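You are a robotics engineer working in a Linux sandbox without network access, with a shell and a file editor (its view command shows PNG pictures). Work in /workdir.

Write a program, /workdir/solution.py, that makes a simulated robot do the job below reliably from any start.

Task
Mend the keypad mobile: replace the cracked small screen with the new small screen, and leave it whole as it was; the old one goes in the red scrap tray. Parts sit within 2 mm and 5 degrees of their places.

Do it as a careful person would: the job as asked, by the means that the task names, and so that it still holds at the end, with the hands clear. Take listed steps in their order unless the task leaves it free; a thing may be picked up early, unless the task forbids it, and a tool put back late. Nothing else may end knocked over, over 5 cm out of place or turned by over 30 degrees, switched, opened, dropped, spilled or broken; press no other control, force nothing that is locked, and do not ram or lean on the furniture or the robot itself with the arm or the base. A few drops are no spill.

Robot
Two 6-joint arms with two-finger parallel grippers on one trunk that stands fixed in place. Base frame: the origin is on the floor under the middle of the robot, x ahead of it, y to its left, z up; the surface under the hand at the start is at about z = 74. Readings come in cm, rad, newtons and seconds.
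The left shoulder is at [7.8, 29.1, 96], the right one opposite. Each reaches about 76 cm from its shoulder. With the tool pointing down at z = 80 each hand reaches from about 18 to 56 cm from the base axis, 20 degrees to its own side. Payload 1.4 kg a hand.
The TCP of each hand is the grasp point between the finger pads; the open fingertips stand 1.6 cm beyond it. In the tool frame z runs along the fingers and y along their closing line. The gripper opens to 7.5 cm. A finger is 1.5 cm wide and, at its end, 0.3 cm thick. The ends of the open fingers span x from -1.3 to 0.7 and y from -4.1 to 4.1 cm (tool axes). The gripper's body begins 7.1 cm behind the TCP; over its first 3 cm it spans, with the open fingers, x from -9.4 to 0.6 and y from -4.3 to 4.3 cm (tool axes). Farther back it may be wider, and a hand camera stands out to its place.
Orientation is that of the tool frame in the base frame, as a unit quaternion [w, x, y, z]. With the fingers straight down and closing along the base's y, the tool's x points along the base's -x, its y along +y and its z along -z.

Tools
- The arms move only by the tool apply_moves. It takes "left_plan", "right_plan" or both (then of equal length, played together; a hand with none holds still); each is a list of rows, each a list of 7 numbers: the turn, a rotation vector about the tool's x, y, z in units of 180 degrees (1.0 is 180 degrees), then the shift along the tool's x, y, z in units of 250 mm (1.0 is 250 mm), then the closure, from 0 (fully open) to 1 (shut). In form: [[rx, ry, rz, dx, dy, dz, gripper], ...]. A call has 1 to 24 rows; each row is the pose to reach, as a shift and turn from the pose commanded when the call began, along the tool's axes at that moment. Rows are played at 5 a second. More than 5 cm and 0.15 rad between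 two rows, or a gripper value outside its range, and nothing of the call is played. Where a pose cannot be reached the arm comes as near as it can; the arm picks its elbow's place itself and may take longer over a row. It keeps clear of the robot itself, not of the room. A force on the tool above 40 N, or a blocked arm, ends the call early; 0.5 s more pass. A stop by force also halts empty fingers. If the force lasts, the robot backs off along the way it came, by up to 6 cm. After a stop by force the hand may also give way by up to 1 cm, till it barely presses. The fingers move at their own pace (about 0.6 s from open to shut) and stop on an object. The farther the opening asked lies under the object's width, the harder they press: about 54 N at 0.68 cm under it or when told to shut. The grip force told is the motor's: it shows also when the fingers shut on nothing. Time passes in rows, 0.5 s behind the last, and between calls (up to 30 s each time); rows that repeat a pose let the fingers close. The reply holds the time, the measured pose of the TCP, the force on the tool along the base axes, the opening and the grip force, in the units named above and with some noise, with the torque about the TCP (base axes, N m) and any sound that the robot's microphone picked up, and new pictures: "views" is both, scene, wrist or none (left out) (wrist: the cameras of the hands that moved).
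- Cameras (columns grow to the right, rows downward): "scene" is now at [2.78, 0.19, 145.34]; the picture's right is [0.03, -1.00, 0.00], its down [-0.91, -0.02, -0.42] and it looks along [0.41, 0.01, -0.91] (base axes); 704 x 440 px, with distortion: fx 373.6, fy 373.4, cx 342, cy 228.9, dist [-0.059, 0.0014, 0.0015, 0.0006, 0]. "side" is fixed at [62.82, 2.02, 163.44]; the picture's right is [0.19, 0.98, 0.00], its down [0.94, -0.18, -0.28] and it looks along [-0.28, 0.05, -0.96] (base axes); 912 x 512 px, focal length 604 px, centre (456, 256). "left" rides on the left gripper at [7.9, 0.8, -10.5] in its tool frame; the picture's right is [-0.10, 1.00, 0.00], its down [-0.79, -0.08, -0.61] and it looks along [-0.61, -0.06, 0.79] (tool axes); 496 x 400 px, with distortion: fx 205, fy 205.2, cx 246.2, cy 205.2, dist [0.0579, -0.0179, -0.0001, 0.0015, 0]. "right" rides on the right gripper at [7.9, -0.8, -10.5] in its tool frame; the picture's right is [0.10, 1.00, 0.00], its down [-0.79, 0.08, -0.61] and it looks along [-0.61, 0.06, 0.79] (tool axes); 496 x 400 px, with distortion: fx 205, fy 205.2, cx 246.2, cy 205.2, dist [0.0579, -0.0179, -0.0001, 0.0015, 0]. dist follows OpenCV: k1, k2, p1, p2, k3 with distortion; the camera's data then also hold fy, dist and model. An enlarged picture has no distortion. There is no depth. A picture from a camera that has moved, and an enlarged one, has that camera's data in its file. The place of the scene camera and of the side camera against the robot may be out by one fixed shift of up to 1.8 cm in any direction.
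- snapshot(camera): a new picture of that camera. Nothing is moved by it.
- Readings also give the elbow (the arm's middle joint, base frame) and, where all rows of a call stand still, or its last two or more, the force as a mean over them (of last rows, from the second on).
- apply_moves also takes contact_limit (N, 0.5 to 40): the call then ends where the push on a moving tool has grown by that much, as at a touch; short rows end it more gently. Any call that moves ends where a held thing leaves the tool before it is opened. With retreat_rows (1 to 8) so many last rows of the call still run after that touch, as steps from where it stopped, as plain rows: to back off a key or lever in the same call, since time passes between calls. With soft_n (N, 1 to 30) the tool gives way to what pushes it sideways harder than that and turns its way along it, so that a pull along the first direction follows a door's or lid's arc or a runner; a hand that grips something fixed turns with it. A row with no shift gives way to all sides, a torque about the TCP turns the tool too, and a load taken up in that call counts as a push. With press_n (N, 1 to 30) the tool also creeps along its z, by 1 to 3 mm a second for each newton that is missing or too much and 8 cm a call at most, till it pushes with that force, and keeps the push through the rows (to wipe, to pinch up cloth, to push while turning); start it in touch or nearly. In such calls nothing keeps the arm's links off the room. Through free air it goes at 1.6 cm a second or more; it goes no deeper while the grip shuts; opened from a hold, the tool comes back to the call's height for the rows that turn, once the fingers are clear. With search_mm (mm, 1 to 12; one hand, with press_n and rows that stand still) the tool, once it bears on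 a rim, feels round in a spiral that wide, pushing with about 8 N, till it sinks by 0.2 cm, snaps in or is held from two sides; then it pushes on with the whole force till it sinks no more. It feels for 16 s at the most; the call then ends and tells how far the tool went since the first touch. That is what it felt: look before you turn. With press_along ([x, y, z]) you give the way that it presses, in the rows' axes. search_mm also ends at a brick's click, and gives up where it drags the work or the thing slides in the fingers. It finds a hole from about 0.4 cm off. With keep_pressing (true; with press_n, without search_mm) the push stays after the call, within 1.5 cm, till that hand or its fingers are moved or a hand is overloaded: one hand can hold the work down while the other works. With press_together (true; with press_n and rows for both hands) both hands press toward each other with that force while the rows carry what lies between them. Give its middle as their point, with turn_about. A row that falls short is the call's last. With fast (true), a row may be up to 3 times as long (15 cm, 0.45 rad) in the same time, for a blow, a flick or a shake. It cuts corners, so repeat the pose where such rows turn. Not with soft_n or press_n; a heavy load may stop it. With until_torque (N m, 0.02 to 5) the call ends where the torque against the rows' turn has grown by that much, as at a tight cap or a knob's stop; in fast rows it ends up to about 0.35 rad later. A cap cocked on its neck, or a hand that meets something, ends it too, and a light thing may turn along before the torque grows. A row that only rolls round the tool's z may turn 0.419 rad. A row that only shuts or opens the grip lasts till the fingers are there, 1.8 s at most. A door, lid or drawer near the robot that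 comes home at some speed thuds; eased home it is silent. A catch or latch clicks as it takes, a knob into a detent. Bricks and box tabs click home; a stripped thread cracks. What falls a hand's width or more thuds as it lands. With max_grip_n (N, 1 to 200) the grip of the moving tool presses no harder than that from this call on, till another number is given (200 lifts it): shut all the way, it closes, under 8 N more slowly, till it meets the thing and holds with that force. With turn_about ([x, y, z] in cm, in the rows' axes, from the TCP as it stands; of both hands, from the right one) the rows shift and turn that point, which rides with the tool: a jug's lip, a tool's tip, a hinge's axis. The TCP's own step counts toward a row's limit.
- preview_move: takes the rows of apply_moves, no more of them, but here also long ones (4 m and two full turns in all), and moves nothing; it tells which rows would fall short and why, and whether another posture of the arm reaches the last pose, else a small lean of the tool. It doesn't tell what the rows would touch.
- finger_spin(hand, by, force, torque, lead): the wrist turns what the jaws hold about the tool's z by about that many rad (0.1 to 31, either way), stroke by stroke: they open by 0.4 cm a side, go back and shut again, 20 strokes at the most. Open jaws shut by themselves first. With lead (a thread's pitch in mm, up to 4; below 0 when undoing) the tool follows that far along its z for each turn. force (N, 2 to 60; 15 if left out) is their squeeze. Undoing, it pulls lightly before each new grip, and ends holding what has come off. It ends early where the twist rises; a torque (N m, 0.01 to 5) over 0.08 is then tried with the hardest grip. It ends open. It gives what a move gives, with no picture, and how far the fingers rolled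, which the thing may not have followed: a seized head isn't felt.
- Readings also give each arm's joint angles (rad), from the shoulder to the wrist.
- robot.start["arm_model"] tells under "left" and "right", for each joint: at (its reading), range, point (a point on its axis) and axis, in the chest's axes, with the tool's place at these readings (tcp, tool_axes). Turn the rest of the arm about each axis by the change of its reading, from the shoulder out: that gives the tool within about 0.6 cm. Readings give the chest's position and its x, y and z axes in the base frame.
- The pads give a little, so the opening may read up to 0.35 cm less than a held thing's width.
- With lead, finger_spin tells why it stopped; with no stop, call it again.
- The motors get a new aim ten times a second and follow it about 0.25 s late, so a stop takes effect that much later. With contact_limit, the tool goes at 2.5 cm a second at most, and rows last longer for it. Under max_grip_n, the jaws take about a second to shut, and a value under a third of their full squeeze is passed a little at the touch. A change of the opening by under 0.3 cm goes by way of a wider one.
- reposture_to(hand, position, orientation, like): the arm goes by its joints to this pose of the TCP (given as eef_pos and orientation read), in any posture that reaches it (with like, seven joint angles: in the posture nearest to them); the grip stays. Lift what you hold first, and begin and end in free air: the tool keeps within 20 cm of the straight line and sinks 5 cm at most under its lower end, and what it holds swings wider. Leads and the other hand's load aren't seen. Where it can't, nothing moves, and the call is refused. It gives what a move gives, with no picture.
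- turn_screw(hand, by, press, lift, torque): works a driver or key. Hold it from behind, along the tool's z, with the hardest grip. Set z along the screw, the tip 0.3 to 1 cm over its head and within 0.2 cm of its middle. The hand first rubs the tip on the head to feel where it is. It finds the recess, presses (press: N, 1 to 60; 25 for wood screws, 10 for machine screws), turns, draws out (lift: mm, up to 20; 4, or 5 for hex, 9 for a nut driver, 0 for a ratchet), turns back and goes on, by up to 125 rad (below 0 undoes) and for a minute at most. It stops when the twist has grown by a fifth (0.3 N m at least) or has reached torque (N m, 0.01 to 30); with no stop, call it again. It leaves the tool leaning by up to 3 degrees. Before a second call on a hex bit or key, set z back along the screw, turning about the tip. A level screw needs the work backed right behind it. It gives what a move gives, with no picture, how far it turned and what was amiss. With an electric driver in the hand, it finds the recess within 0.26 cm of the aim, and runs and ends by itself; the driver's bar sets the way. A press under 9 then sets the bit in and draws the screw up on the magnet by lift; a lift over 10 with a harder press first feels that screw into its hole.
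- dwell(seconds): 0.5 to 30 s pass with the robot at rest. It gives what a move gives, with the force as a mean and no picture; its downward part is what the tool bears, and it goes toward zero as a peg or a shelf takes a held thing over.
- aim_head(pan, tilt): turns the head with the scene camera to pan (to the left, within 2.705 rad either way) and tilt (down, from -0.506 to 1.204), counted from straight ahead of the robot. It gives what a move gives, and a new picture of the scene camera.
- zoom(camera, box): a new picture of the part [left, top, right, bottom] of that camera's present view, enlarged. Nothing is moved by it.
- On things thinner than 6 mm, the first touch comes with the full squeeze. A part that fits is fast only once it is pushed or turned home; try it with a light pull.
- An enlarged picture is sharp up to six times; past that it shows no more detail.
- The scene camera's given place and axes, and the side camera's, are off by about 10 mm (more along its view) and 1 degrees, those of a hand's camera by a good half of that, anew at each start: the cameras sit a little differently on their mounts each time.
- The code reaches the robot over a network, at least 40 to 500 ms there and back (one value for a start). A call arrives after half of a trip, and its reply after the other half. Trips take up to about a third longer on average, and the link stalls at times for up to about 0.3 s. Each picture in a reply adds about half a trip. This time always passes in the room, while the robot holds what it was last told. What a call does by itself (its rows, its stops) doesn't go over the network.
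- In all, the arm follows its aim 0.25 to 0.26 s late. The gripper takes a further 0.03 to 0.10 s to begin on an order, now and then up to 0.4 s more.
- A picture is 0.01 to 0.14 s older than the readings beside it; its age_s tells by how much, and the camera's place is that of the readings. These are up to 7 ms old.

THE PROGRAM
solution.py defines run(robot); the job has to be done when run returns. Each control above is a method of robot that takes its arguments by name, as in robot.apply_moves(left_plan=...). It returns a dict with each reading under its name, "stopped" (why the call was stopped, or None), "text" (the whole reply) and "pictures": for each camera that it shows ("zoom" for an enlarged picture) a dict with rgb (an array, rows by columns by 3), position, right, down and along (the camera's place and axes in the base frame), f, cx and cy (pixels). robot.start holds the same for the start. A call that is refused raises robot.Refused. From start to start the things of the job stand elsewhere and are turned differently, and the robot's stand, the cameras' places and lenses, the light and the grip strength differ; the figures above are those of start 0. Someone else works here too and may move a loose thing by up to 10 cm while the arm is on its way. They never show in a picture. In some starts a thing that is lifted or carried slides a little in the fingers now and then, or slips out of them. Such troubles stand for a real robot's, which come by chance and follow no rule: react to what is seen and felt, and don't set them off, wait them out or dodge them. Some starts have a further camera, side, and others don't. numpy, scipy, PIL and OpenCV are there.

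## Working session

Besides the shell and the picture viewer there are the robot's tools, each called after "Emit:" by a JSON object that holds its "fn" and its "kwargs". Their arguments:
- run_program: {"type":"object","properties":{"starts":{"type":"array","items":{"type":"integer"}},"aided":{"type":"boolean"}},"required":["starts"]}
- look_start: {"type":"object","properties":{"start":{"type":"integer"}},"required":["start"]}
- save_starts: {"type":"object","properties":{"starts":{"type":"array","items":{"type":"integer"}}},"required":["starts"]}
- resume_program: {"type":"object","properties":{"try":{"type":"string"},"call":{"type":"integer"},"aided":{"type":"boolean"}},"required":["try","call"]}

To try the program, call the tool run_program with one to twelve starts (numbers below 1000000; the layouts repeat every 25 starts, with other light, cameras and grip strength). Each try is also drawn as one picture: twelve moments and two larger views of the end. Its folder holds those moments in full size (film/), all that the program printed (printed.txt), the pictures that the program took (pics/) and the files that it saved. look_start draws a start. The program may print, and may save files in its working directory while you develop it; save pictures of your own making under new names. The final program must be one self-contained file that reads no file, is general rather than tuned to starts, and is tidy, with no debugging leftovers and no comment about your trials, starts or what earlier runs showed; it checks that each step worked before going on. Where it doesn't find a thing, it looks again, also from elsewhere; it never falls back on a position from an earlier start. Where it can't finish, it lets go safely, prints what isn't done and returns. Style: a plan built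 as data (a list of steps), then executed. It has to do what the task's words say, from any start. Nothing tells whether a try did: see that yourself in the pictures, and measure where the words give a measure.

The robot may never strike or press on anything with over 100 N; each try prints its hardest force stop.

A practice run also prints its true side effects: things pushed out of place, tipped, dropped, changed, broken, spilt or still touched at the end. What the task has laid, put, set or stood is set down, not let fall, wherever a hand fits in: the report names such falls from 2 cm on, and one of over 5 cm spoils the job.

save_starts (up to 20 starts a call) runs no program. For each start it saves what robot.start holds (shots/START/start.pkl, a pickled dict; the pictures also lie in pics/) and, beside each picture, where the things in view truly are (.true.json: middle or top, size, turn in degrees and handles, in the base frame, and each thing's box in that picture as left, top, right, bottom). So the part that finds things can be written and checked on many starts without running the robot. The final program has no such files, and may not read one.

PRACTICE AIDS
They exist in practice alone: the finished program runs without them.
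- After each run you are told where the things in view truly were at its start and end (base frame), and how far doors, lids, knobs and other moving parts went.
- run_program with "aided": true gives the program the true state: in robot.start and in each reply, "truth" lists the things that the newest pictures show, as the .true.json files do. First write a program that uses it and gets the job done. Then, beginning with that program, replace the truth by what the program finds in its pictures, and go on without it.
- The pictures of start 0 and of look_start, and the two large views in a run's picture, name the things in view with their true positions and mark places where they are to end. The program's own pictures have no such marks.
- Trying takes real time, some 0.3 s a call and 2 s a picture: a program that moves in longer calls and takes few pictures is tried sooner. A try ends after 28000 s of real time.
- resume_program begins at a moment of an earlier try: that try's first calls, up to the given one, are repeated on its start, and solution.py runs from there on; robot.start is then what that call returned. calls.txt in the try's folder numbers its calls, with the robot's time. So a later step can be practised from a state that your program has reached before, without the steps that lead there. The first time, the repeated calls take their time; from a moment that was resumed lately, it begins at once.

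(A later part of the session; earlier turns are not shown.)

```bash
cd /workdir; cat src/e_job.py
```

```text
# ---------------------------------------------------------------- the job

CARRY = BENCH + 4.2     # the height of a carried part's underside
AHEAD = shift(41, 0, BENCH)     # the middle of what the hands reach
GRIPPING = .15, .1, .06         # how nearly the tool has to stand at its pose to grip
CLOSE = .58                     # the share of a part's edges that has to show by the fingers
SPREAD = 1.3                    # how much wider than a part the fingers open for it

# Turns about a part and shifts along it, as shares of its side. Only the plain two seat it.
PLAIN = [(0, 0), (180, 0)]
STANCES = list(product((0, 180, 90, -90), (0, .25, -.25)))
PITCHES = range(-35, 50, 7)

# How a thing may lie: heights above the bench, how far off these and their slants, slants.
FLAT = (0, 1), .6, 2, [(0, 0)]
ASKEW = (.8, 2), 1, 10, [(0, 0), (18, 0), (9, 16), (-9, 16), (-18, 0), (-9, -16), (9, -16)]


@dataclass
class Grip:
    """A way to take a part by two of its sides: which arm, in what stance, at what slant."""
    part: Part
    stance: tuple
    pitch: float = 0
    arm: Arm = None

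    @property
    def width(self):
        return self.part.size[self.stance[0] % 180 == 0]

    @property
    def clarity(self):
        """How well the hand's camera shows the part's edges: worse at a low angle."""
        return 1 if self.pitch < 30 else .7

    @property
    def hold(self):
        """The tool's pose in the part's frame."""
        yaw, aside = self.stance
        corner = .55 * abs(np.sin(np.radians(self.pitch)))
        tips = shift(aside * self.part.size[yaw % 180 != 0], 0, self.part.tip + corner)
        return turn(z=yaw) @ tips @ turn(y=-self.pitch) @ shift(z=FINGERTIP) @ DOWN


def some(places, count):
    """An even pick from many (cost, place), beginning with the cheapest."""
    places = sorted(places, key=itemgetter(0))
    return places[::1 + len(places) // count]


def bare_bench(view, holder, parts):
    """A function that tells how far a point of the bench is from anything that isn't bench."""
    half, cell = 160, .25
    middle = pose((*holder[:2, 3], BENCH))
    image, shown = view.from_above(middle, half, cell)
    hue = cv2.GaussianBlur(image / (image.sum(2, keepdims=True) + 1), (0, 0), .8)
    steps = np.arange(-half, half + 1) * cell
    distance = np.hypot(steps[None], steps[:, None])
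    ring = hue[shown & (distance > 9) & (distance < 18)][::10]
    usual = ring[(norm(ring[:, None] - ring, axis=2) < .012).sum(1).argmax()]
    bare = shown & (norm(hue - usual, axis=2) < .026)
    bare = cv2.medianBlur(bare.astype(np.uint8), 3)
    for corners in parts:
        cells = (corners[:, :2] - middle[:2, 3]) / cell + half
        cv2.fillConvexPoly(bare, cv2.convexHull(cells.astype(np.int32)), 0)
    room = cv2.distanceTransform(np.pad(bare, 1), cv2.DIST_L2, 5)[1:-1, 1:-1] * cell
    dump('bare', image=image, room=room)

    def clearance(point):
        x, y = np.round((point[:2] - middle[:2, 3]) / cell + half).astype(int).clip(0, 2 * half)
        return room[y, x]
    return clearance


class Job:
    def __init__(self, robot):
        self.robot = robot
        self.arms = [Arm(robot, 'left'), Arm(robot, 'right')]
        self.pans = cycle((0, .25, -.25))
        self.head = self.clearance = None
        self.holder = self.tray = AHEAD
        self.untouched = {COVER, CLIP, OLD_SCREEN}  # parts still as they were built in
        self.places = {part: self.holder @ part.seat for part in self.untouched}
        self.arm = self.grip = None                 # the arm at work, and how it has gripped
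        self.held = None                            # the gripped part's pose in the tool's frame
        self.blind = []                             # arms and turns that did not show the part
        self.blocked = []                           # places and turns where the fingers stuck

    @property
    def part(self):
        return self.grip and self.grip.part

    # ------------------------------------------------------------ looking

    def head_view(self, points):
        view = enlarge(self.robot, 'scene', self.head, points, 5)
        view.pose = self.head.pose
        return view

    def clear_view(self):
        for arm in self.arms:
            arm.park()

    def engage(self, arm):
        """Let one arm work and the other stand aside."""
        for other in self.arms:
            if other is not arm:
                other.park()
        self.arm = arm

    def lookout(self, place, arms):
        """Bring a hand's camera high over a place; True if one of the arms gets there."""
        for pitch, angle, arm in product((0, 14, -14, 28), (0, 45, -45), arms):
            target = at_height(place, BENCH + 11) @ turn(z=angle) @ turn(y=-pitch) @ DOWN
            if arm.strain(target) < np.inf:
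                self.engage(arm)
                arm.rise()
                if arm.jump(target):
                    return True
        return False

    def head_outlooks(self, near, span):
        """Patches of the bench for the head's camera, the nearest to a place first."""
        self.clear_view()
        steps = 2 * span * np.arange(-2, 3)
        patches = [pose((*near[:2, 3], BENCH)) @ shift(x, y) for x, y in product(steps, steps)]
        for patch in sorted(patches, key=lambda patch: apart(patch, near)):
            if (np.abs(patch - AHEAD)[:2, 3] < np.array([26, 32]) + span).all():
                yield self.head_view, patch, span + 1, FLAT

    def hand_outlooks(self, span):
        """Patches of the bench for a hand's camera, which is brought over them in turn."""
        for x, y in product((-12, 0), (0, 14, -14)):
            if self.lookout(self.holder @ shift(x, y), self.arms):
                yield self.arm.view, self.holder @ shift(x - 3, y), span + 1, FLAT

    def part_outlooks(self, part):
        """Where a part may be: anywhere flat, or leaning near its last place or the holder."""
        near = levelled(self.places.get(part, self.holder))
        if part in self.places:
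            if not self.arm.parked:
                yield self.arm.view, near, 12, FLAT
                yield self.arm.view, near, 5, ASKEW
            self.clear_view()
            yield self.head_view, near, 6, ASKEW
        yield from self.head_outlooks(near, 11)
        for (x, y), place in product(((-4, 0), (0, 5), (0, -5)), (near, self.holder)):
            if part in self.places and self.lookout(place @ shift(x, y), self.arms):
                yield self.arm.view, place, 7, ASKEW
        yield from self.hand_outlooks(11)

    def search(self, name, shape, outlooks, hide=()):
        """Look for a thing from one outlook after another, each time widely and then closely."""
        best = Sighting(shape.enough, None, 0)
        for look, guess, span, (rises, height, lean, slants) in outlooks:
            guess = at_height(guess, BENCH)
            for _ in range(2):
                view = look(carried(guess, box(*[2 * (span + shape.radius)] * 2, 0, 2)))
                for corners in hide:
                    view.block(corners)
                seen = seek(view, shape, guess, span, 180, rises,
                              3 if shape is HOLDER else height, lean, slants)
                log('search', name, look == self.head_view, len(slants), seen.share, vec(seen.place))
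                guess, span, rises, slants = rested(seen.place), 1, (-.4, 0, .4), [(0, 0)]
                if seen.share < shape.enough / 2:
                    break
            if seen.share > best.share:
                best = seen
            if best.share > shape.enough + .08:
                break
        if best.place is None:
            raise Trouble(f'the {name} was not found')
        return best.place

    def search_part(self, part):
        hide = [HOLDER.surroundings(self.holder, -2.7)] if COVER in self.untouched else []
        place = rested(self.search(part.name, part.shape, self.part_outlooks(part), hide))
        if part is CLIP and abs(heading(inv(self.places[part]) @ place)) > 90:
            place = place @ turn(z=180)
        self.places[part] = place

    def look_round(self):
        """Find the mobile in its holder, and the tray. The holder stands level on the bench,
        which shows how the head's camera is off."""
        self.clear_view()
        self.head = View(self.robot.aim_head(pan=next(self.pans), tilt=1.05)['pictures']['scene'])
        seen = self.search('mobile', HOLDER, self.head_outlooks(self.holder, 26))
        ray = self.head.pose[:3, 3] - seen[:3, 3]
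        holder = levelled(pose(ray * (BENCH - seen[2, 3]) / ray[2]) @ seen)
        self.head.pose = holder @ inv(seen) @ self.head.pose
        for part, place in self.places.items():
            if apart(place, self.holder) < 5:
                self.places[part] = holder @ inv(self.holder) @ place
        self.holder = holder
        outlooks = chain(self.head_outlooks(holder, 22), self.hand_outlooks(22))
        self.tray = at_height(levelled(self.search('scrap tray', TRAY, outlooks)), BENCH)

    def align(self, view, span=.6):
        """Learn from the holder in a hand's picture where that hand truly is."""
        rough = span > 2
        share, seen, _ = seek(view, HOLDER, self.holder, span, 8 if rough else 2,
                                (-1.2, 0, 1.2) if rough else (0,), 1.5, 6)
        if span > 1:
            share, seen, _ = seek(view, HOLDER, seen, .5, 1.5, height=1)
        log('  align', share, vec(inv(self.holder) @ seen))
        if share < HOLDER.enough:
            raise Trouble("the holder does not show in the hand's picture")
        self.arm.correct(self.holder @ inv(seen))
        view.pose = self.arm.tool @ self.arm.mount

    def hand_view(self, points):
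        """A picture from the working hand, with what it holds left out."""
        view = self.arm.view(points)
        if self.part:
            self.part.mask(view, self.arm.tool @ self.held)
        return view

    def holder_view(self, margin=0):
        return self.hand_view(carried(self.holder, box(12.5 + margin, 8.6 + margin, 1, 3)))

    def calibrate(self, arm=None):
        """Over the holder, measure where a hand's camera sits and how its readings err."""
        arm = arm or min(self.arms, key=lambda arm: apart(pose(arm.chain.points[0]), self.holder))
        if not any(self.lookout(self.holder @ shift(x), [arm]) and arm.calibrate()
                   for x in (1, -2, -5)):
            raise Trouble("the fingers do not show clearly in the hand's picture")
        self.align(self.holder_view(12), 6)
        log('  bias', arm.offset, angles(pose(rotation=arm.twist)))
        arm.calibrated = True
        for other in self.arms:
            if not other.calibrated:
                other.offset = arm.offset

    def in_seat(self, part, place, within):
        error = inv(self.holder @ part.seat) @ place
        angle = abs(heading(error))
        return (norm(error[:2, 3]) < within and abs(error[2, 3]) < 1.5 * within
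                and min(angle, 180 - angle if part is CLIP else 180) < 20 * within)

    def in_tray(self, place):
        local = inv(self.tray) @ place
        return (np.abs(local[:2, 3]) < (4.5, 3.3)).all() and tilt(local) < 10

    # ------------------------------------------------------------ planning

    def depth(self, points, part):
        """How far some points lie under the top of the holder, the tray or the other parts."""
        blocks = [*product([self.holder], HOLDER_BLOCKS), *product([self.tray], TRAY_BLOCKS),
                  *((place, (*other.size, 0, 0)) for other, place in self.places.items()
                    if other is not part)]
        depth = 0
        for frame, (length, width, top, x, y) in blocks:
            local = carried(inv(frame @ shift(x, y)), points)
            inside = (np.abs(local[:, :2]) < (length / 2, width / 2)).all(1)
            depth = (top - local[inside, 2]).max(initial=depth)
        return depth

    def snag(self, grip, place):
        """How deep the fingers would have to reach into other things to grip a part at a place."""
        points = carried(place @ grip.hold, [
            (x, side * (grip.width / 2 + y), z)
            for (x, z), y, side in product(FINGER_END, (.15, .6, 1.1), (1, -1))])
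        return max(self.depth(points, grip.part), grip.part.lowest(place) - points[:, 2].min())

    def grips(self, part, place, stances, most):
        """Ways to grip a part at a place that snag no more than allowed, as (cost, grip)."""
        grips = [Grip(part, stance, pitch) for stance, pitch in product(STANCES, PITCHES)]
        grips = [grip for grip in grips if grip.width + SPREAD < OPEN]
        snags = np.array([self.snag(grip, place) for grip in grips])
        blocked = [yaw for where, yaw in self.blocked if apart(where, place) < 1.5]
        for grip, snag in zip(grips, snags - snags.min()):
            yaw, aside = grip.stance
            snag += .4 * blocked.count(yaw % 180)
            if grip.stance in stances and snag < most:
                cost = (100 * max(snag - .1, 0) + 20 * (grip.stance not in PLAIN)
                        + abs(grip.pitch) / 1.5 + abs(yaw) / 90 + 8 * abs(aside))
                for arm in self.arms:
                    yield (cost + 3 * (not arm.calibrated) + 30 * self.blind.count((arm, yaw)),
                           replace(grip, arm=arm))

    def seat_for(self, part, arm):
        yield 0, self.holder @ part.seat
        if part is CLIP:
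            yield 5, self.holder @ part.seat @ turn(z=180)

    def tray_for(self, part, arm):
        """Places in the tray: in the middle or on the arm's side, leaning if the arm is short."""
        outward = self.tray[:2, 3] - arm.chain.points[0, :2]
        outward = np.r_[outward / norm(outward), 0]
        nearer = (-3 * outward @ self.tray[:3, :3]).clip((-1.8, -.7, 0), (1.8, .7, 0))
        start = heading(self.places[part])
        for share, lean, angle in product((0, 1), range(-21, 29, 7), (0, 25, -25, 60, -60)):
            middle = carried(self.tray, share * nearer + (0, 0, .4 + .045 * abs(lean)))
            yield (share + abs(lean) / 5 + abs(angle) / 20,
                   pose(middle) @ turn(*np.cross(outward, (0, 0, lean))) @ turn(z=start + angle))

    def bench_for(self, part, arm):
        """Bare places on the bench, the nearest and least turned first."""
        length, width, _ = part.size
        start = levelled(self.places[part])
        for angle in (0, 25, -25, 50, -50, 90, -90):
            spin = turn(z=heading(start) + angle)
            along = spin[:2, 0] * (length - width) / 2
            for middle in np.array(list(product(range(22, 62), range(-30, 31)))):
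                if all(self.clearance(middle + side * along) > width / 2 + 2.4 - .6 * abs(side)
                       for side in (0, 1, -1)):
                    beyond = max(norm(middle) - norm(self.holder[:2, 3]), 0)
                    yield (norm(middle - start[:2, 3]) / 3 + abs(angle) / 20 + beyond,
                           shift(*middle, BENCH) @ spin)
< truncated lines 310-367 >
        if share < enough:
            return False
        self.places[part] = seen
        return True

    def see_seated(self, part):
        """Look at the holder with the working hand; True if the part sits squarely in it."""
        view = self.holder_view()
        self.align(view, 1)
        flipped = abs(heading(inv(self.holder) @ self.places[part])) > 90
        seat = self.holder @ part.seat @ turn(z=180 * flipped)
        share, seen, _ = seek(view, part.shape, seat, .4, 4, (0,), .1, 2)
        log('  seated', part.name, share, vec(inv(seat) @ seen))
        if share < part.shape.enough or not self.in_seat(part, seen, .13) or tilt(seen) > 1.6:
            return False
        self.places[part] = seat
        return True

    def approach(self, grip):
        """Bring the hand high over a part and see it; True if it lies as the grip expects."""
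        arm, part = grip.arm, grip.part
        expected = self.places[part] = rested(self.places[part])
        arm.rise()
        if not arm.jump(arm.above(expected @ grip.hold)):
            return False
        arm.set_gap(grip.width + SPREAD)
        if apart(expected, self.holder) < 6:
            self.align(self.holder_view(4), 2)
        if part in self.untouched:
            return True
        if not self.see(part, 3, 12, (-.8, 0, .8), part.shape.enough * grip.clarity):
            self.search_part(part)
            if alike(self.places[part], expected, 1.5, 6):
                self.blind.append((arm, grip.stance[0]))
            return False
        place = rested(self.places[part])
        return (alike(place, expected, 2.5, 10)
                and self.snag(grip, place) < self.snag(grip, expected) + .25)

    def sight(self, grip):
        """A close look at a part under the open fingers; True if it is still there."""
        part = grip.part
        if self.in_seat(part, self.places[part], .45) and self.see_seated(part):
            return True
        self.untouched.discard(part)
        return self.see(part, 1, 5, (-.15, 0, .15), CLOSE * grip.clarity)

    def take(self, grip):
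        """Lower the fingers round a part, grip it and lift it; False if they can't get at it."""
        arm, part, hold = grip.arm, grip.part, grip.hold
        seated = self.in_seat(part, self.places[part], .3)
        hold = raised(hold, -part.dip * seated)
        arm.move(self.places[part] @ raised(hold, 2.6), pace=2)
        if not self.sight(grip):
            return False
        for _ in range(4):
            arm.settle(self.places[part] @ raised(hold, part.size[2] + .5), .25)
            if not self.sight(grip):
                return False
            arm.settle(self.places[part] @ hold, GRIPPING)
            if norm((arm.tool - arm.aim)[:3, 3]) > .5:
                self.blocked.append((self.places[part], grip.stance[0] % 180))
                arm.move(self.places[part] @ raised(hold, 2.6), pace=.5)
                return False
            self.untouched.discard(part)
            if not seated and not part.clicks:      # a screen tips as the fingers centre it
                arm.set_gap(grip.width - part.squeeze, 2)
                arm.set_gap(grip.width + .4, 2)
            self.grip, self.held = grip, inv(arm.tool) @ self.places[part]
            arm.set_gap(grip.width - part.squeeze, 2)
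            spare = arm.read('opening') - grip.width
            log('  shut', spare, arm.read('grip_force'), vec(self.held @ hold)[:3], vec(inv(self.places[part] @ hold) @ arm.tool)[:3])
            if self.holding() and spare < .12:
                self.lift()
                self.check_hold(give=.15)
                return True
            self.grip = None
            arm.set_gap(grip.width + SPREAD)
            hold = raised(hold, .07 * np.sign(spare))
        raise Trouble(f'the fingers get no hold of the {part.name}')

    def lift(self):
        """Draw the gripped part straight up, ever harder, till it has come free."""
        arm, part = self.arm, self.part
        start, low = arm.aim, arm.tool[2, 3]
        for height in np.arange(2.2, 7, .9):
            arm.move(raised(start, height), pace=.3)
            log('  lift', height, arm.tool[2, 3] - low, arm.read('force'), arm.read('opening'))
            if arm.tool[2, 3] - low > 1.2:
                return
        arm.move(start, pace=.5)
        self.let_go()
        raise Trouble(f'the {part.name} does not come off')

    def holding(self):
        return (self.grip is not None and self.arm.read('grip_force') > 4
                and abs(self.arm.read('opening') - self.grip.width) < .45)

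    def check_hold(self, give=.04):
        """See how the part lies in the fingers: as it did, within some give, or slid."""
        part, arm, enough = self.part, self.arm, CLOSE * self.grip.clarity
        if not self.holding():
            raise Trouble(f'the {part.name} has left the fingers')
        guess = arm.tool @ self.held
        view = arm.view(part.shape.surroundings(guess, 1))
        kept = seek(view, part.shape, guess, .2, 1, (-give, 0, give), give, 1.3)
        slid = seek(view, part.shape, guess, 1.2, 5, (-.3, 0, .3), .5, 6,
                      ((0, 0), (0, 8), (0, -8)))
        share, seen, _ = slid if slid.merit > 1.12 * kept.merit or kept.share < enough else kept
        log('  held', part.name, share, kept.merit, slid.merit, vec(inv(guess) @ seen))
        if share < enough:
            raise Trouble(f'the {part.name} does not lie right in the fingers')
        self.held = inv(arm.tool) @ seen

    def carry(self, goal):
        """Carry the held part low over the bench to the best of a goal's places."""
        arm, part, hold = self.arm, self.part, inv(self.held)
        here = arm.aim @ self.held
        _, place = self.best_place(self.grip, hold, here, goal(part, arm))
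        if place is None:
            self.set_down(self.places[part])
            raise Trouble(f'there is no place in reach for the {part.name}')
        log('  carry', vec(place))
        arm.move(*(self.aloft(part, frame) @ hold for frame in (here, place)), pace=1.2)
        return place

    def let_go(self):
        """Take off the push, open the fingers where the part rests, and draw the hand up."""
        arm, part = self.arm, self.part
        arm.move(raised(arm.aim, max((arm.tool - arm.aim)[2, 3] - .3, 0)), pace=.3)
        self.places[part] = arm.tool @ self.held
        arm.set_gap(self.grip.width + .9, 2)
        self.grip = None
        arm.move(raised(arm.aim, 1.5), pace=.4)
        arm.move(raised(arm.aim, 2.5), pace=1.5)

    def set_down(self, place):
        """Lower the held part till it bears on something, and let go."""
        arm, target = self.arm, place @ inv(self.held)
        arm.move(raised(target, 1.8), pace=.6)
        arm.rest()
        gaps = [(arm.tool - target)[2, 3]]
        for height in np.arange(1.5, -3, -.3):
            arm.move(raised(target, height))
            gaps.append((arm.tool - target)[2, 3])
            stalled = len(gaps) > 2 and gaps[-3] - gaps[-1] < .2
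            if stalled and gaps[-1] < .8 or gaps[-1] > height + 2.2:
                log('  touch', height, np.array(gaps), arm.read('force'))
                self.let_go()
                return
        raise Trouble(f'the {self.part.name} finds nothing to rest on')

    def put_on_bench(self, goal):
        part = self.part
        place = self.carry(goal)
        self.check_hold()
        self.set_down(place)
        self.places[part] = levelled(self.places[part])
        if not self.see(part, 1.5, 8, (-.4, 0, .4)):
            raise Trouble(f'the {part.name} does not lie where it was put')

    def see_tray(self):
        """Look for the tray with the working hand; gives how far it was from its last place."""
        for span, swing in ((2.5, 8), (12, 90)):
            view = self.hand_view(TRAY.surroundings(self.tray, span))
            share, seen, _ = seek(view, TRAY, self.tray, span, swing, (-.6, -.3, 0, .3, .6),
                                    .6, 2)
            log('  tray', share, vec(inv(self.tray) @ seen))
            if share > TRAY.enough:
                before, self.tray = self.tray, levelled(seen)
                return apart(before, self.tray)
        raise Trouble("the scrap tray does not show in the hand's picture")

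    def put_in_tray(self, goal):
        part = self.part
        self.carry(goal)
        for _ in range(4):
            moved = self.see_tray()
            place = self.carry(goal)
            if moved < 1.5:
                break
        self.check_hold()
        self.set_down(place)
        self.see_tray()
        self.places[part] = at_height(levelled(self.places[part]), self.tray[2, 3] + .4)
        if not self.see(part, 2, 15, (-.4, 0, .4)):
            self.search_part(part)
        if not self.in_tray(self.places[part]):
            raise Trouble(f'the {part.name} is not in the tray')

    def push_home(self, seat, trail):
        """Ease the held part down into its seat, feeling round for it; True once it is there.
        The arm is aimed off by trail, which is how far it has been seen to stray sideways."""
        arm, part = self.arm, self.part
        arm.heard = ''
        pushes = ((.35, 0), (.7, .25), (1.4, .35)) if part.clicks else ((.15, 0), (.35, .2))
        for depth, circle in pushes:
            arm.ease(shift(*-trail, -depth) @ seat @ inv(self.held), circle)
            error = (inv(seat) @ arm.tool @ self.held)[:3, 3]
            log('  pushed', depth, error)
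            if part.clicks and arm.latched:
                return True
            if not part.clicks and error[2] < .08 and norm(error[:2]) < .18:
                return True
        return not part.clicks and error[2] < .25 and norm(error[:2]) < .25

    def check_screen(self, view):
        """Make sure that nothing has knocked the new screen out of its seat."""
        share, seen, _ = seek(view, WHOLE, self.places[NEW_SCREEN], 1.5, 12, (0, .25), .3)
        log('  under', share, vec(inv(self.places[NEW_SCREEN]) @ seen))
        if share > .4 and not self.in_seat(NEW_SCREEN, seen, .3):
            self.places[NEW_SCREEN] = seen
            raise Trouble('the new screen has been knocked out of its seat')

    def put_in_seat(self, goal):
        arm, part = self.arm, self.part
        seat, trail = self.carry(goal), np.zeros(2)
        for _ in range(4):
            self.check_hold()
            view = self.holder_view(1)
            self.align(view, 1.8)
            if part is CLIP:
                self.check_screen(view)
            arm.settle(raised(seat, .9) @ inv(self.held), .3)
            self.align(self.holder_view())
            arm.settle(raised(seat, .6) @ inv(self.held), (.08, .08, .25))
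            if self.push_home(seat, trail):
                break
            trail = (trail + .8 * (arm.tool @ self.held - seat)[:2, 3]).clip(-.25, .25)
            arm.move(raised(seat, 2.2) @ inv(self.held), pace=.4)
        else:
            raise Trouble(f'the {part.name} does not go home')
        self.let_go()
        if not self.see_seated(part) or part.clicks and not arm.latched:
            raise Trouble(f'the {part.name} does not sit right')

    def bring(self, part, where):
        """Take a part from wherever it is to the 'bench', the 'tray' or its 'seat'."""
        goal, put = {'bench': (self.bench_for, self.put_on_bench),
                     'tray': (self.tray_for, self.put_in_tray),
                     'seat': (self.seat_for, self.put_in_seat)}[where]
        if (part, where) == (CLIP, 'seat') and not self.in_seat(
                NEW_SCREEN, self.places[NEW_SCREEN], .3):
            self.bring(NEW_SCREEN, 'seat')
        self.blind, self.blocked = [], []
        self.clear_view()
        self.clearance = bare_bench(
            self.head_view(carried(AHEAD, box(52, 72, 0, 0))), self.holder,
            [other.shape.surroundings(place, .3) for other, place in self.places.items()])
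        for _ in range(10):
            way, action = goal, put
            grip = self.route(part, self.places[part], way, PLAIN if where == 'seat' else STANCES)
            if grip is None:
                way, action = self.relay(part, goal), self.put_on_bench
                grip = self.route(part, self.places[part], way, snag=np.inf)
            if grip is None:
                raise Trouble(f'the {part.name} or its place is out of reach')
            log('grip', part.name, grip.arm.side, grip.stance, grip.pitch, way is goal)
            self.engage(grip.arm)
            if not grip.arm.calibrated:
                self.calibrate(grip.arm)
            elif self.approach(grip):
                if where == 'tray' and self.in_tray(self.places[part]):
                    return
                if self.take(grip):
                    action(way)
                    if way is goal:
                        return
        raise Trouble(f'the {part.name} does not stay put')

    def recover(self):
        """After trouble: lay a held part on the bench, open the hand and draw it up."""
        arm, part = self.arm, self.part
        if arm is None:
            return
        if part is not None:
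            below = at_height(levelled(arm.tool @ self.held), BENCH)
            self.places[part] = raised(below, self.depth([below[:3, 3]], part))
            arm.move(raised(arm.aim, max(CARRY - part.lowest(arm.aim @ self.held), 0)), pace=.5)
            if self.holding():
                self.set_down(self.carry(self.bench_for))
            self.grip = None
        arm.rise()
        arm.set_gap(OPEN)
        arm.calibrated = False


TRIES = 6
PLAN = [
    ('find the mobile and the scrap tray', Job.look_round, ()),
    ('measure the nearer hand', Job.calibrate, ()),
    ('find the new screen', Job.search_part, (NEW_SCREEN,)),
    ('take off the front cover', Job.bring, (COVER, 'bench')),
    ('take off the screen clip', Job.bring, (CLIP, 'bench')),
    ('put the cracked screen in the scrap tray', Job.bring, (OLD_SCREEN, 'tray')),
    ('put in the new screen', Job.bring, (NEW_SCREEN, 'seat')),
    ('click on the screen clip', Job.bring, (CLIP, 'seat')),
    ('click on the front cover', Job.bring, (COVER, 'seat')),
]


def attempt(job, action, arguments=(), tries=3, remedies=()):
    """Do one step, starting it over after trouble; True once it has worked."""
    for _ in range(tries):
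        try:
            action(job, *arguments)
            return True
        except (Trouble, job.robot.Refused) as trouble:
            print('Trouble:', trouble)
            log('TROUBLE', trouble)
        for remedy in remedies:
            attempt(job, remedy)
    return False


def run(robot):
    job = Job(robot)
    for done, (name, action, arguments) in enumerate(PLAN):
        log('====', name)
        if not attempt(job, action, arguments, TRIES, (Job.recover, Job.look_round)):
            print('Not done:', '; '.join(step[0] for step in PLAN[done:]))
            break
    attempt(job, Job.clear_view)
```

```bash
cd /workdir; cat src/a_geometry.py src/b_vision.py src/c_things.py
```

```text
"""Replace the cracked screen of a keypad mobile.

The cover and the clip are taken off and laid on the bench, the cracked screen goes
into the red tray, the new one into its seat, and clip and cover are clicked back on.
Things are found by laying their outlines over the pictures: roughly with the head's
camera, then to a few tenths of a millimetre with the camera of the working hand.

Lengths are in cm, angles in degrees (joints in rad), and poses are 4 x 4 matrices.
A thing's own frame has its origin under its middle, z up and x along its length,
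from the keypad's end of the mobile to the screen's.
"""
from collections import namedtuple
from dataclasses import dataclass, replace
from itertools import chain, cycle, product
from operator import itemgetter

import cv2
import numpy as np
from numpy.linalg import inv, norm
from scipy.optimize import least_squares
from scipy.spatial.transform import Rotation


class Trouble(Exception):
    """Something did not go as it should."""


# ---------------------------------------------------------------- poses

def pose(position=(0, 0, 0), rotation=np.eye(3)):
    matrix = np.eye(4)
    matrix[:3, :3], matrix[:3, 3] = rotation, position
    return matrix


def shift(x=0, y=0, z=0):
    return pose((x, y, z))


def turn(x=0, y=0, z=0):
    """A turn by the rotation vector (x, y, z)."""
    return pose(rotation=Rotation.from_rotvec((x, y, z), degrees=True).as_matrix())


def angles(frame):
    return Rotation.from_matrix(frame[:3, :3]).as_rotvec(degrees=True)


def heading(frame):
    return np.degrees(np.arctan2(frame[1, 0], frame[0, 0]))


def tilt(frame):
    return np.degrees(np.arccos(np.clip(frame[2, 2], -1, 1)))


def levelled(frame):
    return pose(frame[:3, 3]) @ turn(z=heading(frame))


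def rested(frame):
    """A pose as it was seen, made level if it nearly is."""
    return frame if tilt(frame) > 6 else levelled(frame)


def raised(frame, by):
    return shift(z=by) @ frame


def at_height(frame, z):
    return raised(frame, z - frame[2, 3])


def apart(one, other):
    """The distance between two poses, seen from above."""
    return norm((one - other)[:2, 3])


def alike(one, other, distance, angle):
    return apart(one, other) < distance and norm(angles(inv(one) @ other)) < angle


def between(start, end, share):
    position = start[:3, 3] + share * (end[:3, 3] - start[:3, 3])
    return pose(position, start[:3, :3]) @ turn(*share * angles(inv(start) @ end))


def carried(frame, points):
    """Points given in a frame, in that frame's parent."""
    return np.asarray(points, float) @ frame[:3, :3].T + frame[:3, 3]


def box(length, width, low, high):
    return np.array(list(product((-length / 2, length / 2), (-width / 2, width / 2), (low, high))))


# ---------------------------------------------------------------- outlines in pictures

# How the colour inside an edge differs from that outside it, as weights of R, G and B.
LIGHT = np.array([1, 1, 1]) / 3
ORANGE = np.array([1., 0, -1])
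BLUE = -ORANGE
GREY = np.array([.5, -1, .5])
RED = np.array([1., -1, 0])
ANY = np.zeros(3)

# A point on an edge, its outward normal, and the bottom and top of the wall below it.
# A wall that blurs the edge where it shows has the bottom nan.
EDGE = np.dtype([('xy', float, 2), ('normal', float, 2), ('z', float, 2), ('tint', float, 3)])


def rectangle(length, width, z, tint, centre=(0, 0), corner=.1, spacing=.2, hole=False):
    """Edge points round a rectangle with rounded corners; z is a height or (bottom, top)."""
    half = np.array([length, width]) / 2 - corner
    points = []
    for axis, sign in product((0, 1), (1, -1)):
        normal, along = sign * np.eye(2)[axis], np.eye(2)[1 - axis]
        count = round(2 * half[1 - axis] / spacing)
        points += [(half * (normal + along * ((2 * i + 1) / count - 1)), normal)
                   for i in range(count)]
    count = 4 * int(1.6 * corner / spacing)
    for i in range(count):
        angle = (i + .5) / count * 2 * np.pi
        normal = np.array([np.cos(angle), np.sin(angle)])
        points.append((half * np.sign(normal), normal))
    return np.array([(centre + xy + corner * normal, -normal if hole else normal,
                      np.broadcast_to(z, 2), tint) for xy, normal in points], EDGE)


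class View:
    """A picture without distortion, and where its camera was."""

    def __init__(self, picture):
        self.rgb = picture['rgb'].astype(np.float32)
        self.focal, self.centre = picture['f'], np.array([picture['cx'], picture['cy']])
        axes = np.array([picture['right'], picture['down'], picture['along']]).T
        self.pose = pose(picture['position'], Rotation.from_matrix(axes).as_matrix())
        self.blocked = np.zeros(self.rgb.shape[:2], np.uint8)

    @property
    def size(self):
        return np.array(self.rgb.shape[1::-1])

    def pixels(self, points):
        seen = carried(inv(self.pose), points)
        return seen[..., :2] / np.maximum(seen[..., 2:], .1) * self.focal + self.centre

    def sample(self, image, pixels, border=cv2.BORDER_REPLICATE, **options):
        pixels = pixels.astype(np.float32)
        return cv2.remap(image, pixels, None, cv2.INTER_LINEAR, borderMode=border, **options)

    def block(self, corners):
        """Leave out of account whatever lies behind a convex body."""
        hull = cv2.convexHull(self.pixels(corners).clip(-9999, 9999).astype(np.int32))
        cv2.fillConvexPoly(self.blocked, hull, 1)
        cv2.polylines(self.blocked, [hull], True, 1, 5)

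    def shows(self, pixels):
        return self.sample(self.blocked, pixels, cv2.BORDER_CONSTANT, borderValue=1) == 0

    def from_above(self, frame, half, cell):
        """The plane z = 0 of a frame, drawn square (columns x, rows y), and where it shows."""
        steps = np.arange(-half, half + 1) * cell
        grid = np.stack(np.broadcast_arrays(steps[None], steps[:, None], 0.), -1)
        pixels = self.pixels(carried(frame, grid))
        coarseness = cell * self.focal / norm(frame[:3, 3] - self.pose[:3, 3])
        smooth = cv2.GaussianBlur(self.rgb, (0, 0), max(.35 * coarseness, .3))
        return self.sample(smooth, pixels), self.shows(pixels)

    def edge_normals(self, points, tangents, outward):
        """Edge points in pixels, with the picture's outward normals and its pixels per cm."""
        pixels = self.pixels(points)
        normals = (self.pixels(points + .01 * tangents) - pixels)[:, ::-1] * (1, -1)
        normals /= norm(normals, axis=1, keepdims=True)
        scale = ((self.pixels(points + .01 * outward) - pixels) * normals).sum(1) * 100
        return pixels, normals * np.sign(scale)[:, None], np.abs(scale)

    def nearest_edges(self, pixels, normals, tints, reach):
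        """Where, within reach along each normal, the colour steps, and by how much."""
        limit = np.ceil(reach.max()) + 2
        steps = np.arange(-limit, limit + .1, .5)
        lines = pixels[:, None] + normals[:, None] * steps[:, None]
        aside = (normals[:, ::-1] * (1, -1))[:, None]
        colour = sum(self.sample(self.rgb, lines + k * aside) for k in (-1, 0, 1)) / 3
        fall = (colour[:, :-4] + colour[:, 1:-3] - colour[:, 3:-1] - colour[:, 4:]) / 2
        fall = np.where(tints.any(1)[:, None], (fall * tints[:, None]).sum(2),
                        norm(fall, axis=2) / 1.7)
        steps, before, here, after = steps[3:-3], fall[:, :-2], fall[:, 1:-1], fall[:, 2:]
        away = steps / reach[:, None]
        peaks = (here >= before) & (here > after) & (np.abs(away) <= 1)
        best = np.arange(len(pixels)), (peaks * here * np.exp(-away ** 2 / 2)).argmax(1)
        bend = np.minimum(before[best] - 2 * here[best] + after[best], -1e-6)
        offset = steps[best[1]] + peaks[best] * (before[best] - after[best]) / bend / 4
        return pixels + normals * offset[:, None], peaks[best] * here[best]


@dataclass(eq=False)
class Shape:
    edges: np.ndarray
    likeness: callable = lambda view, place: 1      # 0 to 1, for what shows within the edges
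    enough: float = .72                             # the share of the edges that has to show
    body: tuple = None                              # length, width and top of what hides low edges

    @property
    def radius(self):
        return norm(self.edges['xy'], axis=1).max()

    def surroundings(self, frame, margin):
        """Corners of the room that the thing takes up, with a margin round it."""
        length, width = 2 * (np.abs(self.edges['xy']).max(0) + margin)
        return carried(frame, box(length, width, 0, self.edges['z'][:, 1].max()))

    def silhouette(self, eye):
        """The edge points as they show from a place in the thing's frame, and which do."""
        edges = self.edges
        wall_shows = ((eye[:2] - edges['xy']) * edges['normal']).sum(1) > 0
        heights = np.where(wall_shows, *edges['z'].T)
        points, visible = np.c_[edges['xy'], np.nan_to_num(heights)], ~np.isnan(heights)
        if self.body:
            length, width, top = self.body
            for z in np.linspace(top - 1.2, top, 5):
                share = (z - points[:, 2:]) / (eye[2] - points[:, 2:])
                crossing = np.abs(points + share * (eye - points))[:, :2]
                inside = (crossing < (length / 2, width / 2)).all(1)
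                visible &= ~(inside & (share[:, 0] > 0) & (points[:, 2] < top - .5))
        return points, visible


def match(view, shape, guess, span, turns, cell):
    """Try a shape at every shift within span and at every turn; give the likeliest poses."""
    edges = shape.edges
    level = np.median(edges['z'][:, 1])
    room, radius = int(span / cell), int((shape.radius + 2) / cell)
    image, shown = view.from_above(guess @ shift(z=level), room + radius, cell)
    image = cv2.GaussianBlur(image, (0, 0), .7)
    slope = np.stack([cv2.Sobel(image, -1, 1, 0), cv2.Sobel(image, -1, 0, 1)], -1) / 8
    eye = (inv(guess) @ view.pose)[:3, 3]
    maps = {}

    def agreement(direction, tint):
        """How well each place agrees with an edge of one of 16 directions."""
        if (direction, *tint) not in maps:
            cos, sin = np.cos(direction * np.pi / 8), np.sin(direction * np.pi / 8)
            across, along = slope @ np.float32([cos, sin]), slope @ np.float32([-sin, cos])
            if tint.any():
                across, along = -across @ np.float32(tint), along @ np.float32(tint)
            else:
                across, along = norm(across, axis=2) / 1.7, norm(along, axis=2) / 1.7
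            value = np.maximum(across - np.abs(along) / 2, 0) / (np.hypot(across, along) + 2)
            value = .6 * cv2.dilate(value, np.ones((3, 3))) + .4 * value
            maps[direction, *tint] = np.where(shown, value, np.float32(.35))
        return maps[direction, *tint]

    def scores(angle):
        spin = turn(z=angle)
        points, visible = shape.silhouette(carried(spin.T, eye))
        points = carried(spin, points)
        points += (eye - points) * (level - points[:, 2:]) / (eye[2] - points[:, 2:])
        cells = (np.round(points[:, :2] / cell).astype(int) + radius).clip(0, 2 * radius)
        normals = np.degrees(np.arctan2(*edges['normal'].T[::-1])) + angle
        directions = np.round(normals / 22.5).astype(int) % 16
        return sum(agreement(direction, tint)[y:y + 2 * room + 1, x:x + 2 * room + 1]
                   for (x, y), direction, tint
                   in zip(cells[visible], directions[visible], edges['tint'][visible])
                   ) / np.float32(visible.sum())

    table = np.array([scores(angle) for angle in turns])
    best = table.max(0)
    for _ in range(4):
        x, y = cv2.minMaxLoc(best)[3]
        cv2.circle(best, (x, y), max(room // 8, 3), 0, -1)
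        yield (guess @ shift((x - room) * cell, (y - room) * cell)
               @ turn(z=turns[table[:, y, x].argmax()]))


# The share of a shape's edges that show at a place, and a merit to compare places by.
Sighting = namedtuple('Sighting', 'share place merit')


def fit(view, shape, guess, reaches, height, lean):
    """Refine a pose on the picture's edges, given how far it may be out in height and lean."""
    edges, frame = shape.edges, guess
    outward = np.c_[edges['normal'], np.zeros(len(edges))]
    stiffness = 1 / np.r_[1, 1, height, np.radians([lean, lean, 10])] ** 2
    for reach in reaches:
        points, visible = shape.silhouette((inv(frame) @ view.pose)[:3, 3])
        pixels, normals, scale = view.edge_normals(
            carried(frame, points), np.cross(outward, (0, 0, 1)) @ frame[:3, :3].T,
            outward @ frame[:3, :3].T)
        visible &= view.shows(pixels[None])[0]
        found, contrast = view.nearest_edges(pixels, normals, edges['tint'],
                                             (reach * scale).clip(2, 40))
        usable = visible & (contrast > 4)
        if usable.sum() < 15:
            return Sighting(0, frame, 0)
        for _ in range(5):
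            local = inv(view.pose) @ frame
            seen = carried(local, points)
            misses = ((found - view.pixels(carried(frame, points))) * normals).sum(1)
            push = np.c_[normals, -(normals * seen[:, :2]).sum(1) / seen[:, 2]]
            push = push * view.focal / seen[:, 2:] @ local[:3, :3]
            jacobian = np.c_[push, np.cross(points, push)]
            spread = max(2.2 * np.median(np.abs(misses[usable])), .5)
            weights = usable * np.minimum(contrast / 30, 1) / (1 + (misses / spread) ** 2) ** 2
            weighted = jacobian.T * weights / (2 * spread) ** 2
            moved = inv(guess) @ frame
            moved = np.r_[moved[:3, 3], np.radians(angles(moved))]
            step = np.linalg.solve(weighted @ jacobian + np.diag(stiffness),
                                   weighted @ misses - stiffness * moved)
            frame = frame @ shift(*step[:3]) @ turn(*np.degrees(step[3:]))
    agree = usable / (1 + (misses / np.maximum(.03 * scale, .8)) ** 4)
    view.last = dict(pixels=pixels, found=found, normals=normals, usable=usable, visible=visible, agree=agree > .5, misses=misses, contrast=contrast, soft=agree)  #DEV
    ends = np.abs(outward[:, 0]) > np.abs(outward[:, 1])
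    share = min(agree[group].sum() / max(visible[group].sum(), min(.45 * group.sum(), 35))
                for group in (ends, ~ends))
    clarity = (agree * contrast / (contrast + 15)).sum() / max(visible.sum(), .45 * len(edges))
    likeness = shape.likeness(view, frame)
    return Sighting(share * min(likeness + .3, 1), frame, clarity * (likeness + .05))


def locate(view, shape, guess, span, swing, rises=(0,), height=.5, lean=4, slants=((0, 0),)):
    """Find a shape within span and swing of a guess, trying it at some heights above that
    and at some slants."""
    ray = view.pose[:3, 3] - guess[:3, 3]
    cell = max(.05, span / 120, min(span / 12, .12), .8 * norm(ray) / view.focal)
    count = int(np.radians(swing) * shape.radius / (2.5 * cell)) + 1
    turns = np.linspace(-swing, swing, 2 * count + 1)
    reaches = np.geomspace(2.5 * cell, .05, 4)
    guesses = [pose(ray * rise / ray[2]) @ guess @ turn(*slant)
               for rise, slant in product(rises, slants)]
    starts = [start for guess in guesses for start in match(view, shape, guess, span, turns, cell)]
    return max((fit(view, shape, start, reaches, height, lean) for start in starts),
               key=lambda sighting: sighting.merit)


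# ---------------------------------------------------------------- the things of the job

BENCH = 74


def clamp_edges(side):
    """One of the two orange clamps that hold the mobile, without the side that touches it."""
    bar = rectangle(6.94, 1.6, (1.05, 1.416), ORANGE, (0, side * 3.197), .15, .3)
    screws = [rectangle(.462, .462, (1.416, 1.48), -ORANGE, (x, side * 3.308), .231, .12)
              for x in (-2.405, 2.405)]
    return np.concatenate([bar[bar['normal'][:, 1] * side > -.1], *screws])


PLATE = rectangle(13.97, 10.38, (0, 1.05), GREY, corner=.5, spacing=.7)
KEYS = [rectangle(.676, 1.026, 2.581, LIGHT, (-2.615 + .803 * row, 1.123 * column), .14, .25)
        for row, column in product(range(-2, 3), (-1, 0, 1)) if row < 2 or column == 0]
HOLDER = Shape(np.concatenate([PLATE, clamp_edges(1), clamp_edges(-1), *KEYS]),
               enough=.5, body=(11.3, 4.9, 2.5))


# The holder, the open mobile and the tray as solid blocks: length, width, top, x, y.
HOLDER_BLOCKS = [(14, 10.4, 1.05, 0, 0), (7, 8, 1.45, 0, 0), (11.2, 4.8, 1.8, 0, 0),
                 (4.3, 3.6, 2.6, -2.6, 0)]
TRAY_BLOCKS = [(12, 9.5, .4, 0, 0), (12, .6, 2.15, 0, 4.45), (12, .6, 2.15, 0, -4.45),
               (.6, 9.5, 2.15, 5.7, 0), (.6, 9.5, 2.15, -5.7, 0)]


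def whole(view, place):
    """Whether the glass of a screen at this place is free of thin bright lines."""
    image, shown = view.from_above(place @ shift(.2, 0, .45), 33, .04)
    grey = image.mean(2)
    lines = cv2.morphologyEx(grey, cv2.MORPH_TOPHAT, np.ones((7, 7))) > 8 + .15 * grey
    return (lines & shown).mean() < .08


def cracked(view, place):
    """Whether a screen may be the cracked one: at a low angle, glare hides the cracks."""
    eye = (inv(place) @ view.pose)[:3, 3]
    return eye[2] < .4 * norm(eye) or not whole(view, place)


def steely(view, place):
    """How much of the bars of a clip at this place is of one light grey."""
    bars = np.concatenate([rectangle(4.45 + more, 3.44 + more, 0, ANY, spacing=.1)['xy']
                           for more in (-.15, 0, .15)])
    pixels = view.pixels(carried(place, np.c_[bars, np.full(len(bars), .4)]))[None]
    colours = view.sample(view.rgb, pixels)[view.shows(pixels)]
    if len(colours) < 30:
        return 0
    hues = colours / (colours.sum(1, keepdims=True) + 1)
    even = 1 / (1 + (norm(hues - np.median(hues, 0), axis=1) / .025) ** 4)
    grey = np.ptp(colours, axis=1) < .4 * colours.max(1)
    light = colours.mean(1) > .4 * np.median(view.rgb[::8, ::8].mean(2))
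    return (even * grey * light).mean()


@dataclass(eq=False)
class Part:
    name: str
    shape: Shape
    size: tuple             # length, width, height
    seat: np.ndarray        # its place in the holder's frame
    tip: float              # how far above its underside the fingertips take it
    squeeze: float          # how far under its width the fingers are told to shut
    clicks: bool = False
    dip: float = 0          # how much deeper the fingers reach to pull it out of its catches
    bars: tuple = ()        # (length, width, x, y) of its pieces, if it has a large hole

    def lowest(self, place):
        return carried(place, box(*self.size[:2], 0, 0))[:, 2].min()

    def mask(self, view, place):
        """Leave what the part hides at a place out of a view."""
        for length, width, x, y in self.bars or [(*self.size[:2], 0, 0)]:
            view.block(carried(place @ shift(x, y), box(length, width, 0, self.size[2])))


SCREEN = np.concatenate([
    rectangle(4.421, 3.402, .436, LIGHT),
    rectangle(3.71, 3.141, .45, -LIGHT, (.214, 0)),
    rectangle(.345, 1.992, .45, ORANGE, (-1.971, 0), .06, .1)])
WHOLE, CRACKED = Shape(SCREEN, whole), Shape(SCREEN, cracked)
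FRAME = Shape(np.concatenate([
    rectangle(4.738, 3.751, (.372, .4), ANY, corner=.12),
    rectangle(4.159, 3.137, (.372, .4), ANY, corner=.12, hole=True)]), steely)
SHELL = Shape(np.concatenate([
    rectangle(11.2, 4.803, (np.nan, .883), BLUE, corner=.865, spacing=.3),
    rectangle(4.181, 3.582, (np.nan, .9), BLUE, (-2.614, 0), .3, .3, hole=True),
    rectangle(3.945, 3.133, (np.nan, .9), BLUE, (2.694, 0), .2, .3, hole=True)]))
TRAY = Shape(rectangle(11.95, 9.45, (.5, 2.15), RED, corner=1.2, spacing=.4), enough=.6)

COVER = Part('front cover', SHELL, (11.2, 4.8, .9), shift(0, 0, 1.6), .22, .5, True, .08,
             ((6.1, 4.8, 2.55, 0), (.9, 4.8, -5.15, 0), (11.2, .5, 0, 2.15), (11.2, .5, 0, -2.15)))
CLIP = Part('screen clip', FRAME, (4.75, 3.75, .4), shift(2.6, 0, 1.95), .21, .5, True, .16,
            ((.3, 3.75, 2.22, 0), (.3, 3.75, -2.22, 0), (4.75, .3, 0, 1.72), (4.75, .3, 0, -1.72)))
OLD_SCREEN = Part('cracked screen', CRACKED, (4.4, 3.4, .44), shift(2.6, 0, 1.8), .22, .35)
NEW_SCREEN = Part('new screen', WHOLE, (4.4, 3.4, .44), shift(2.6, 0, 1.8), .22, .35)
```

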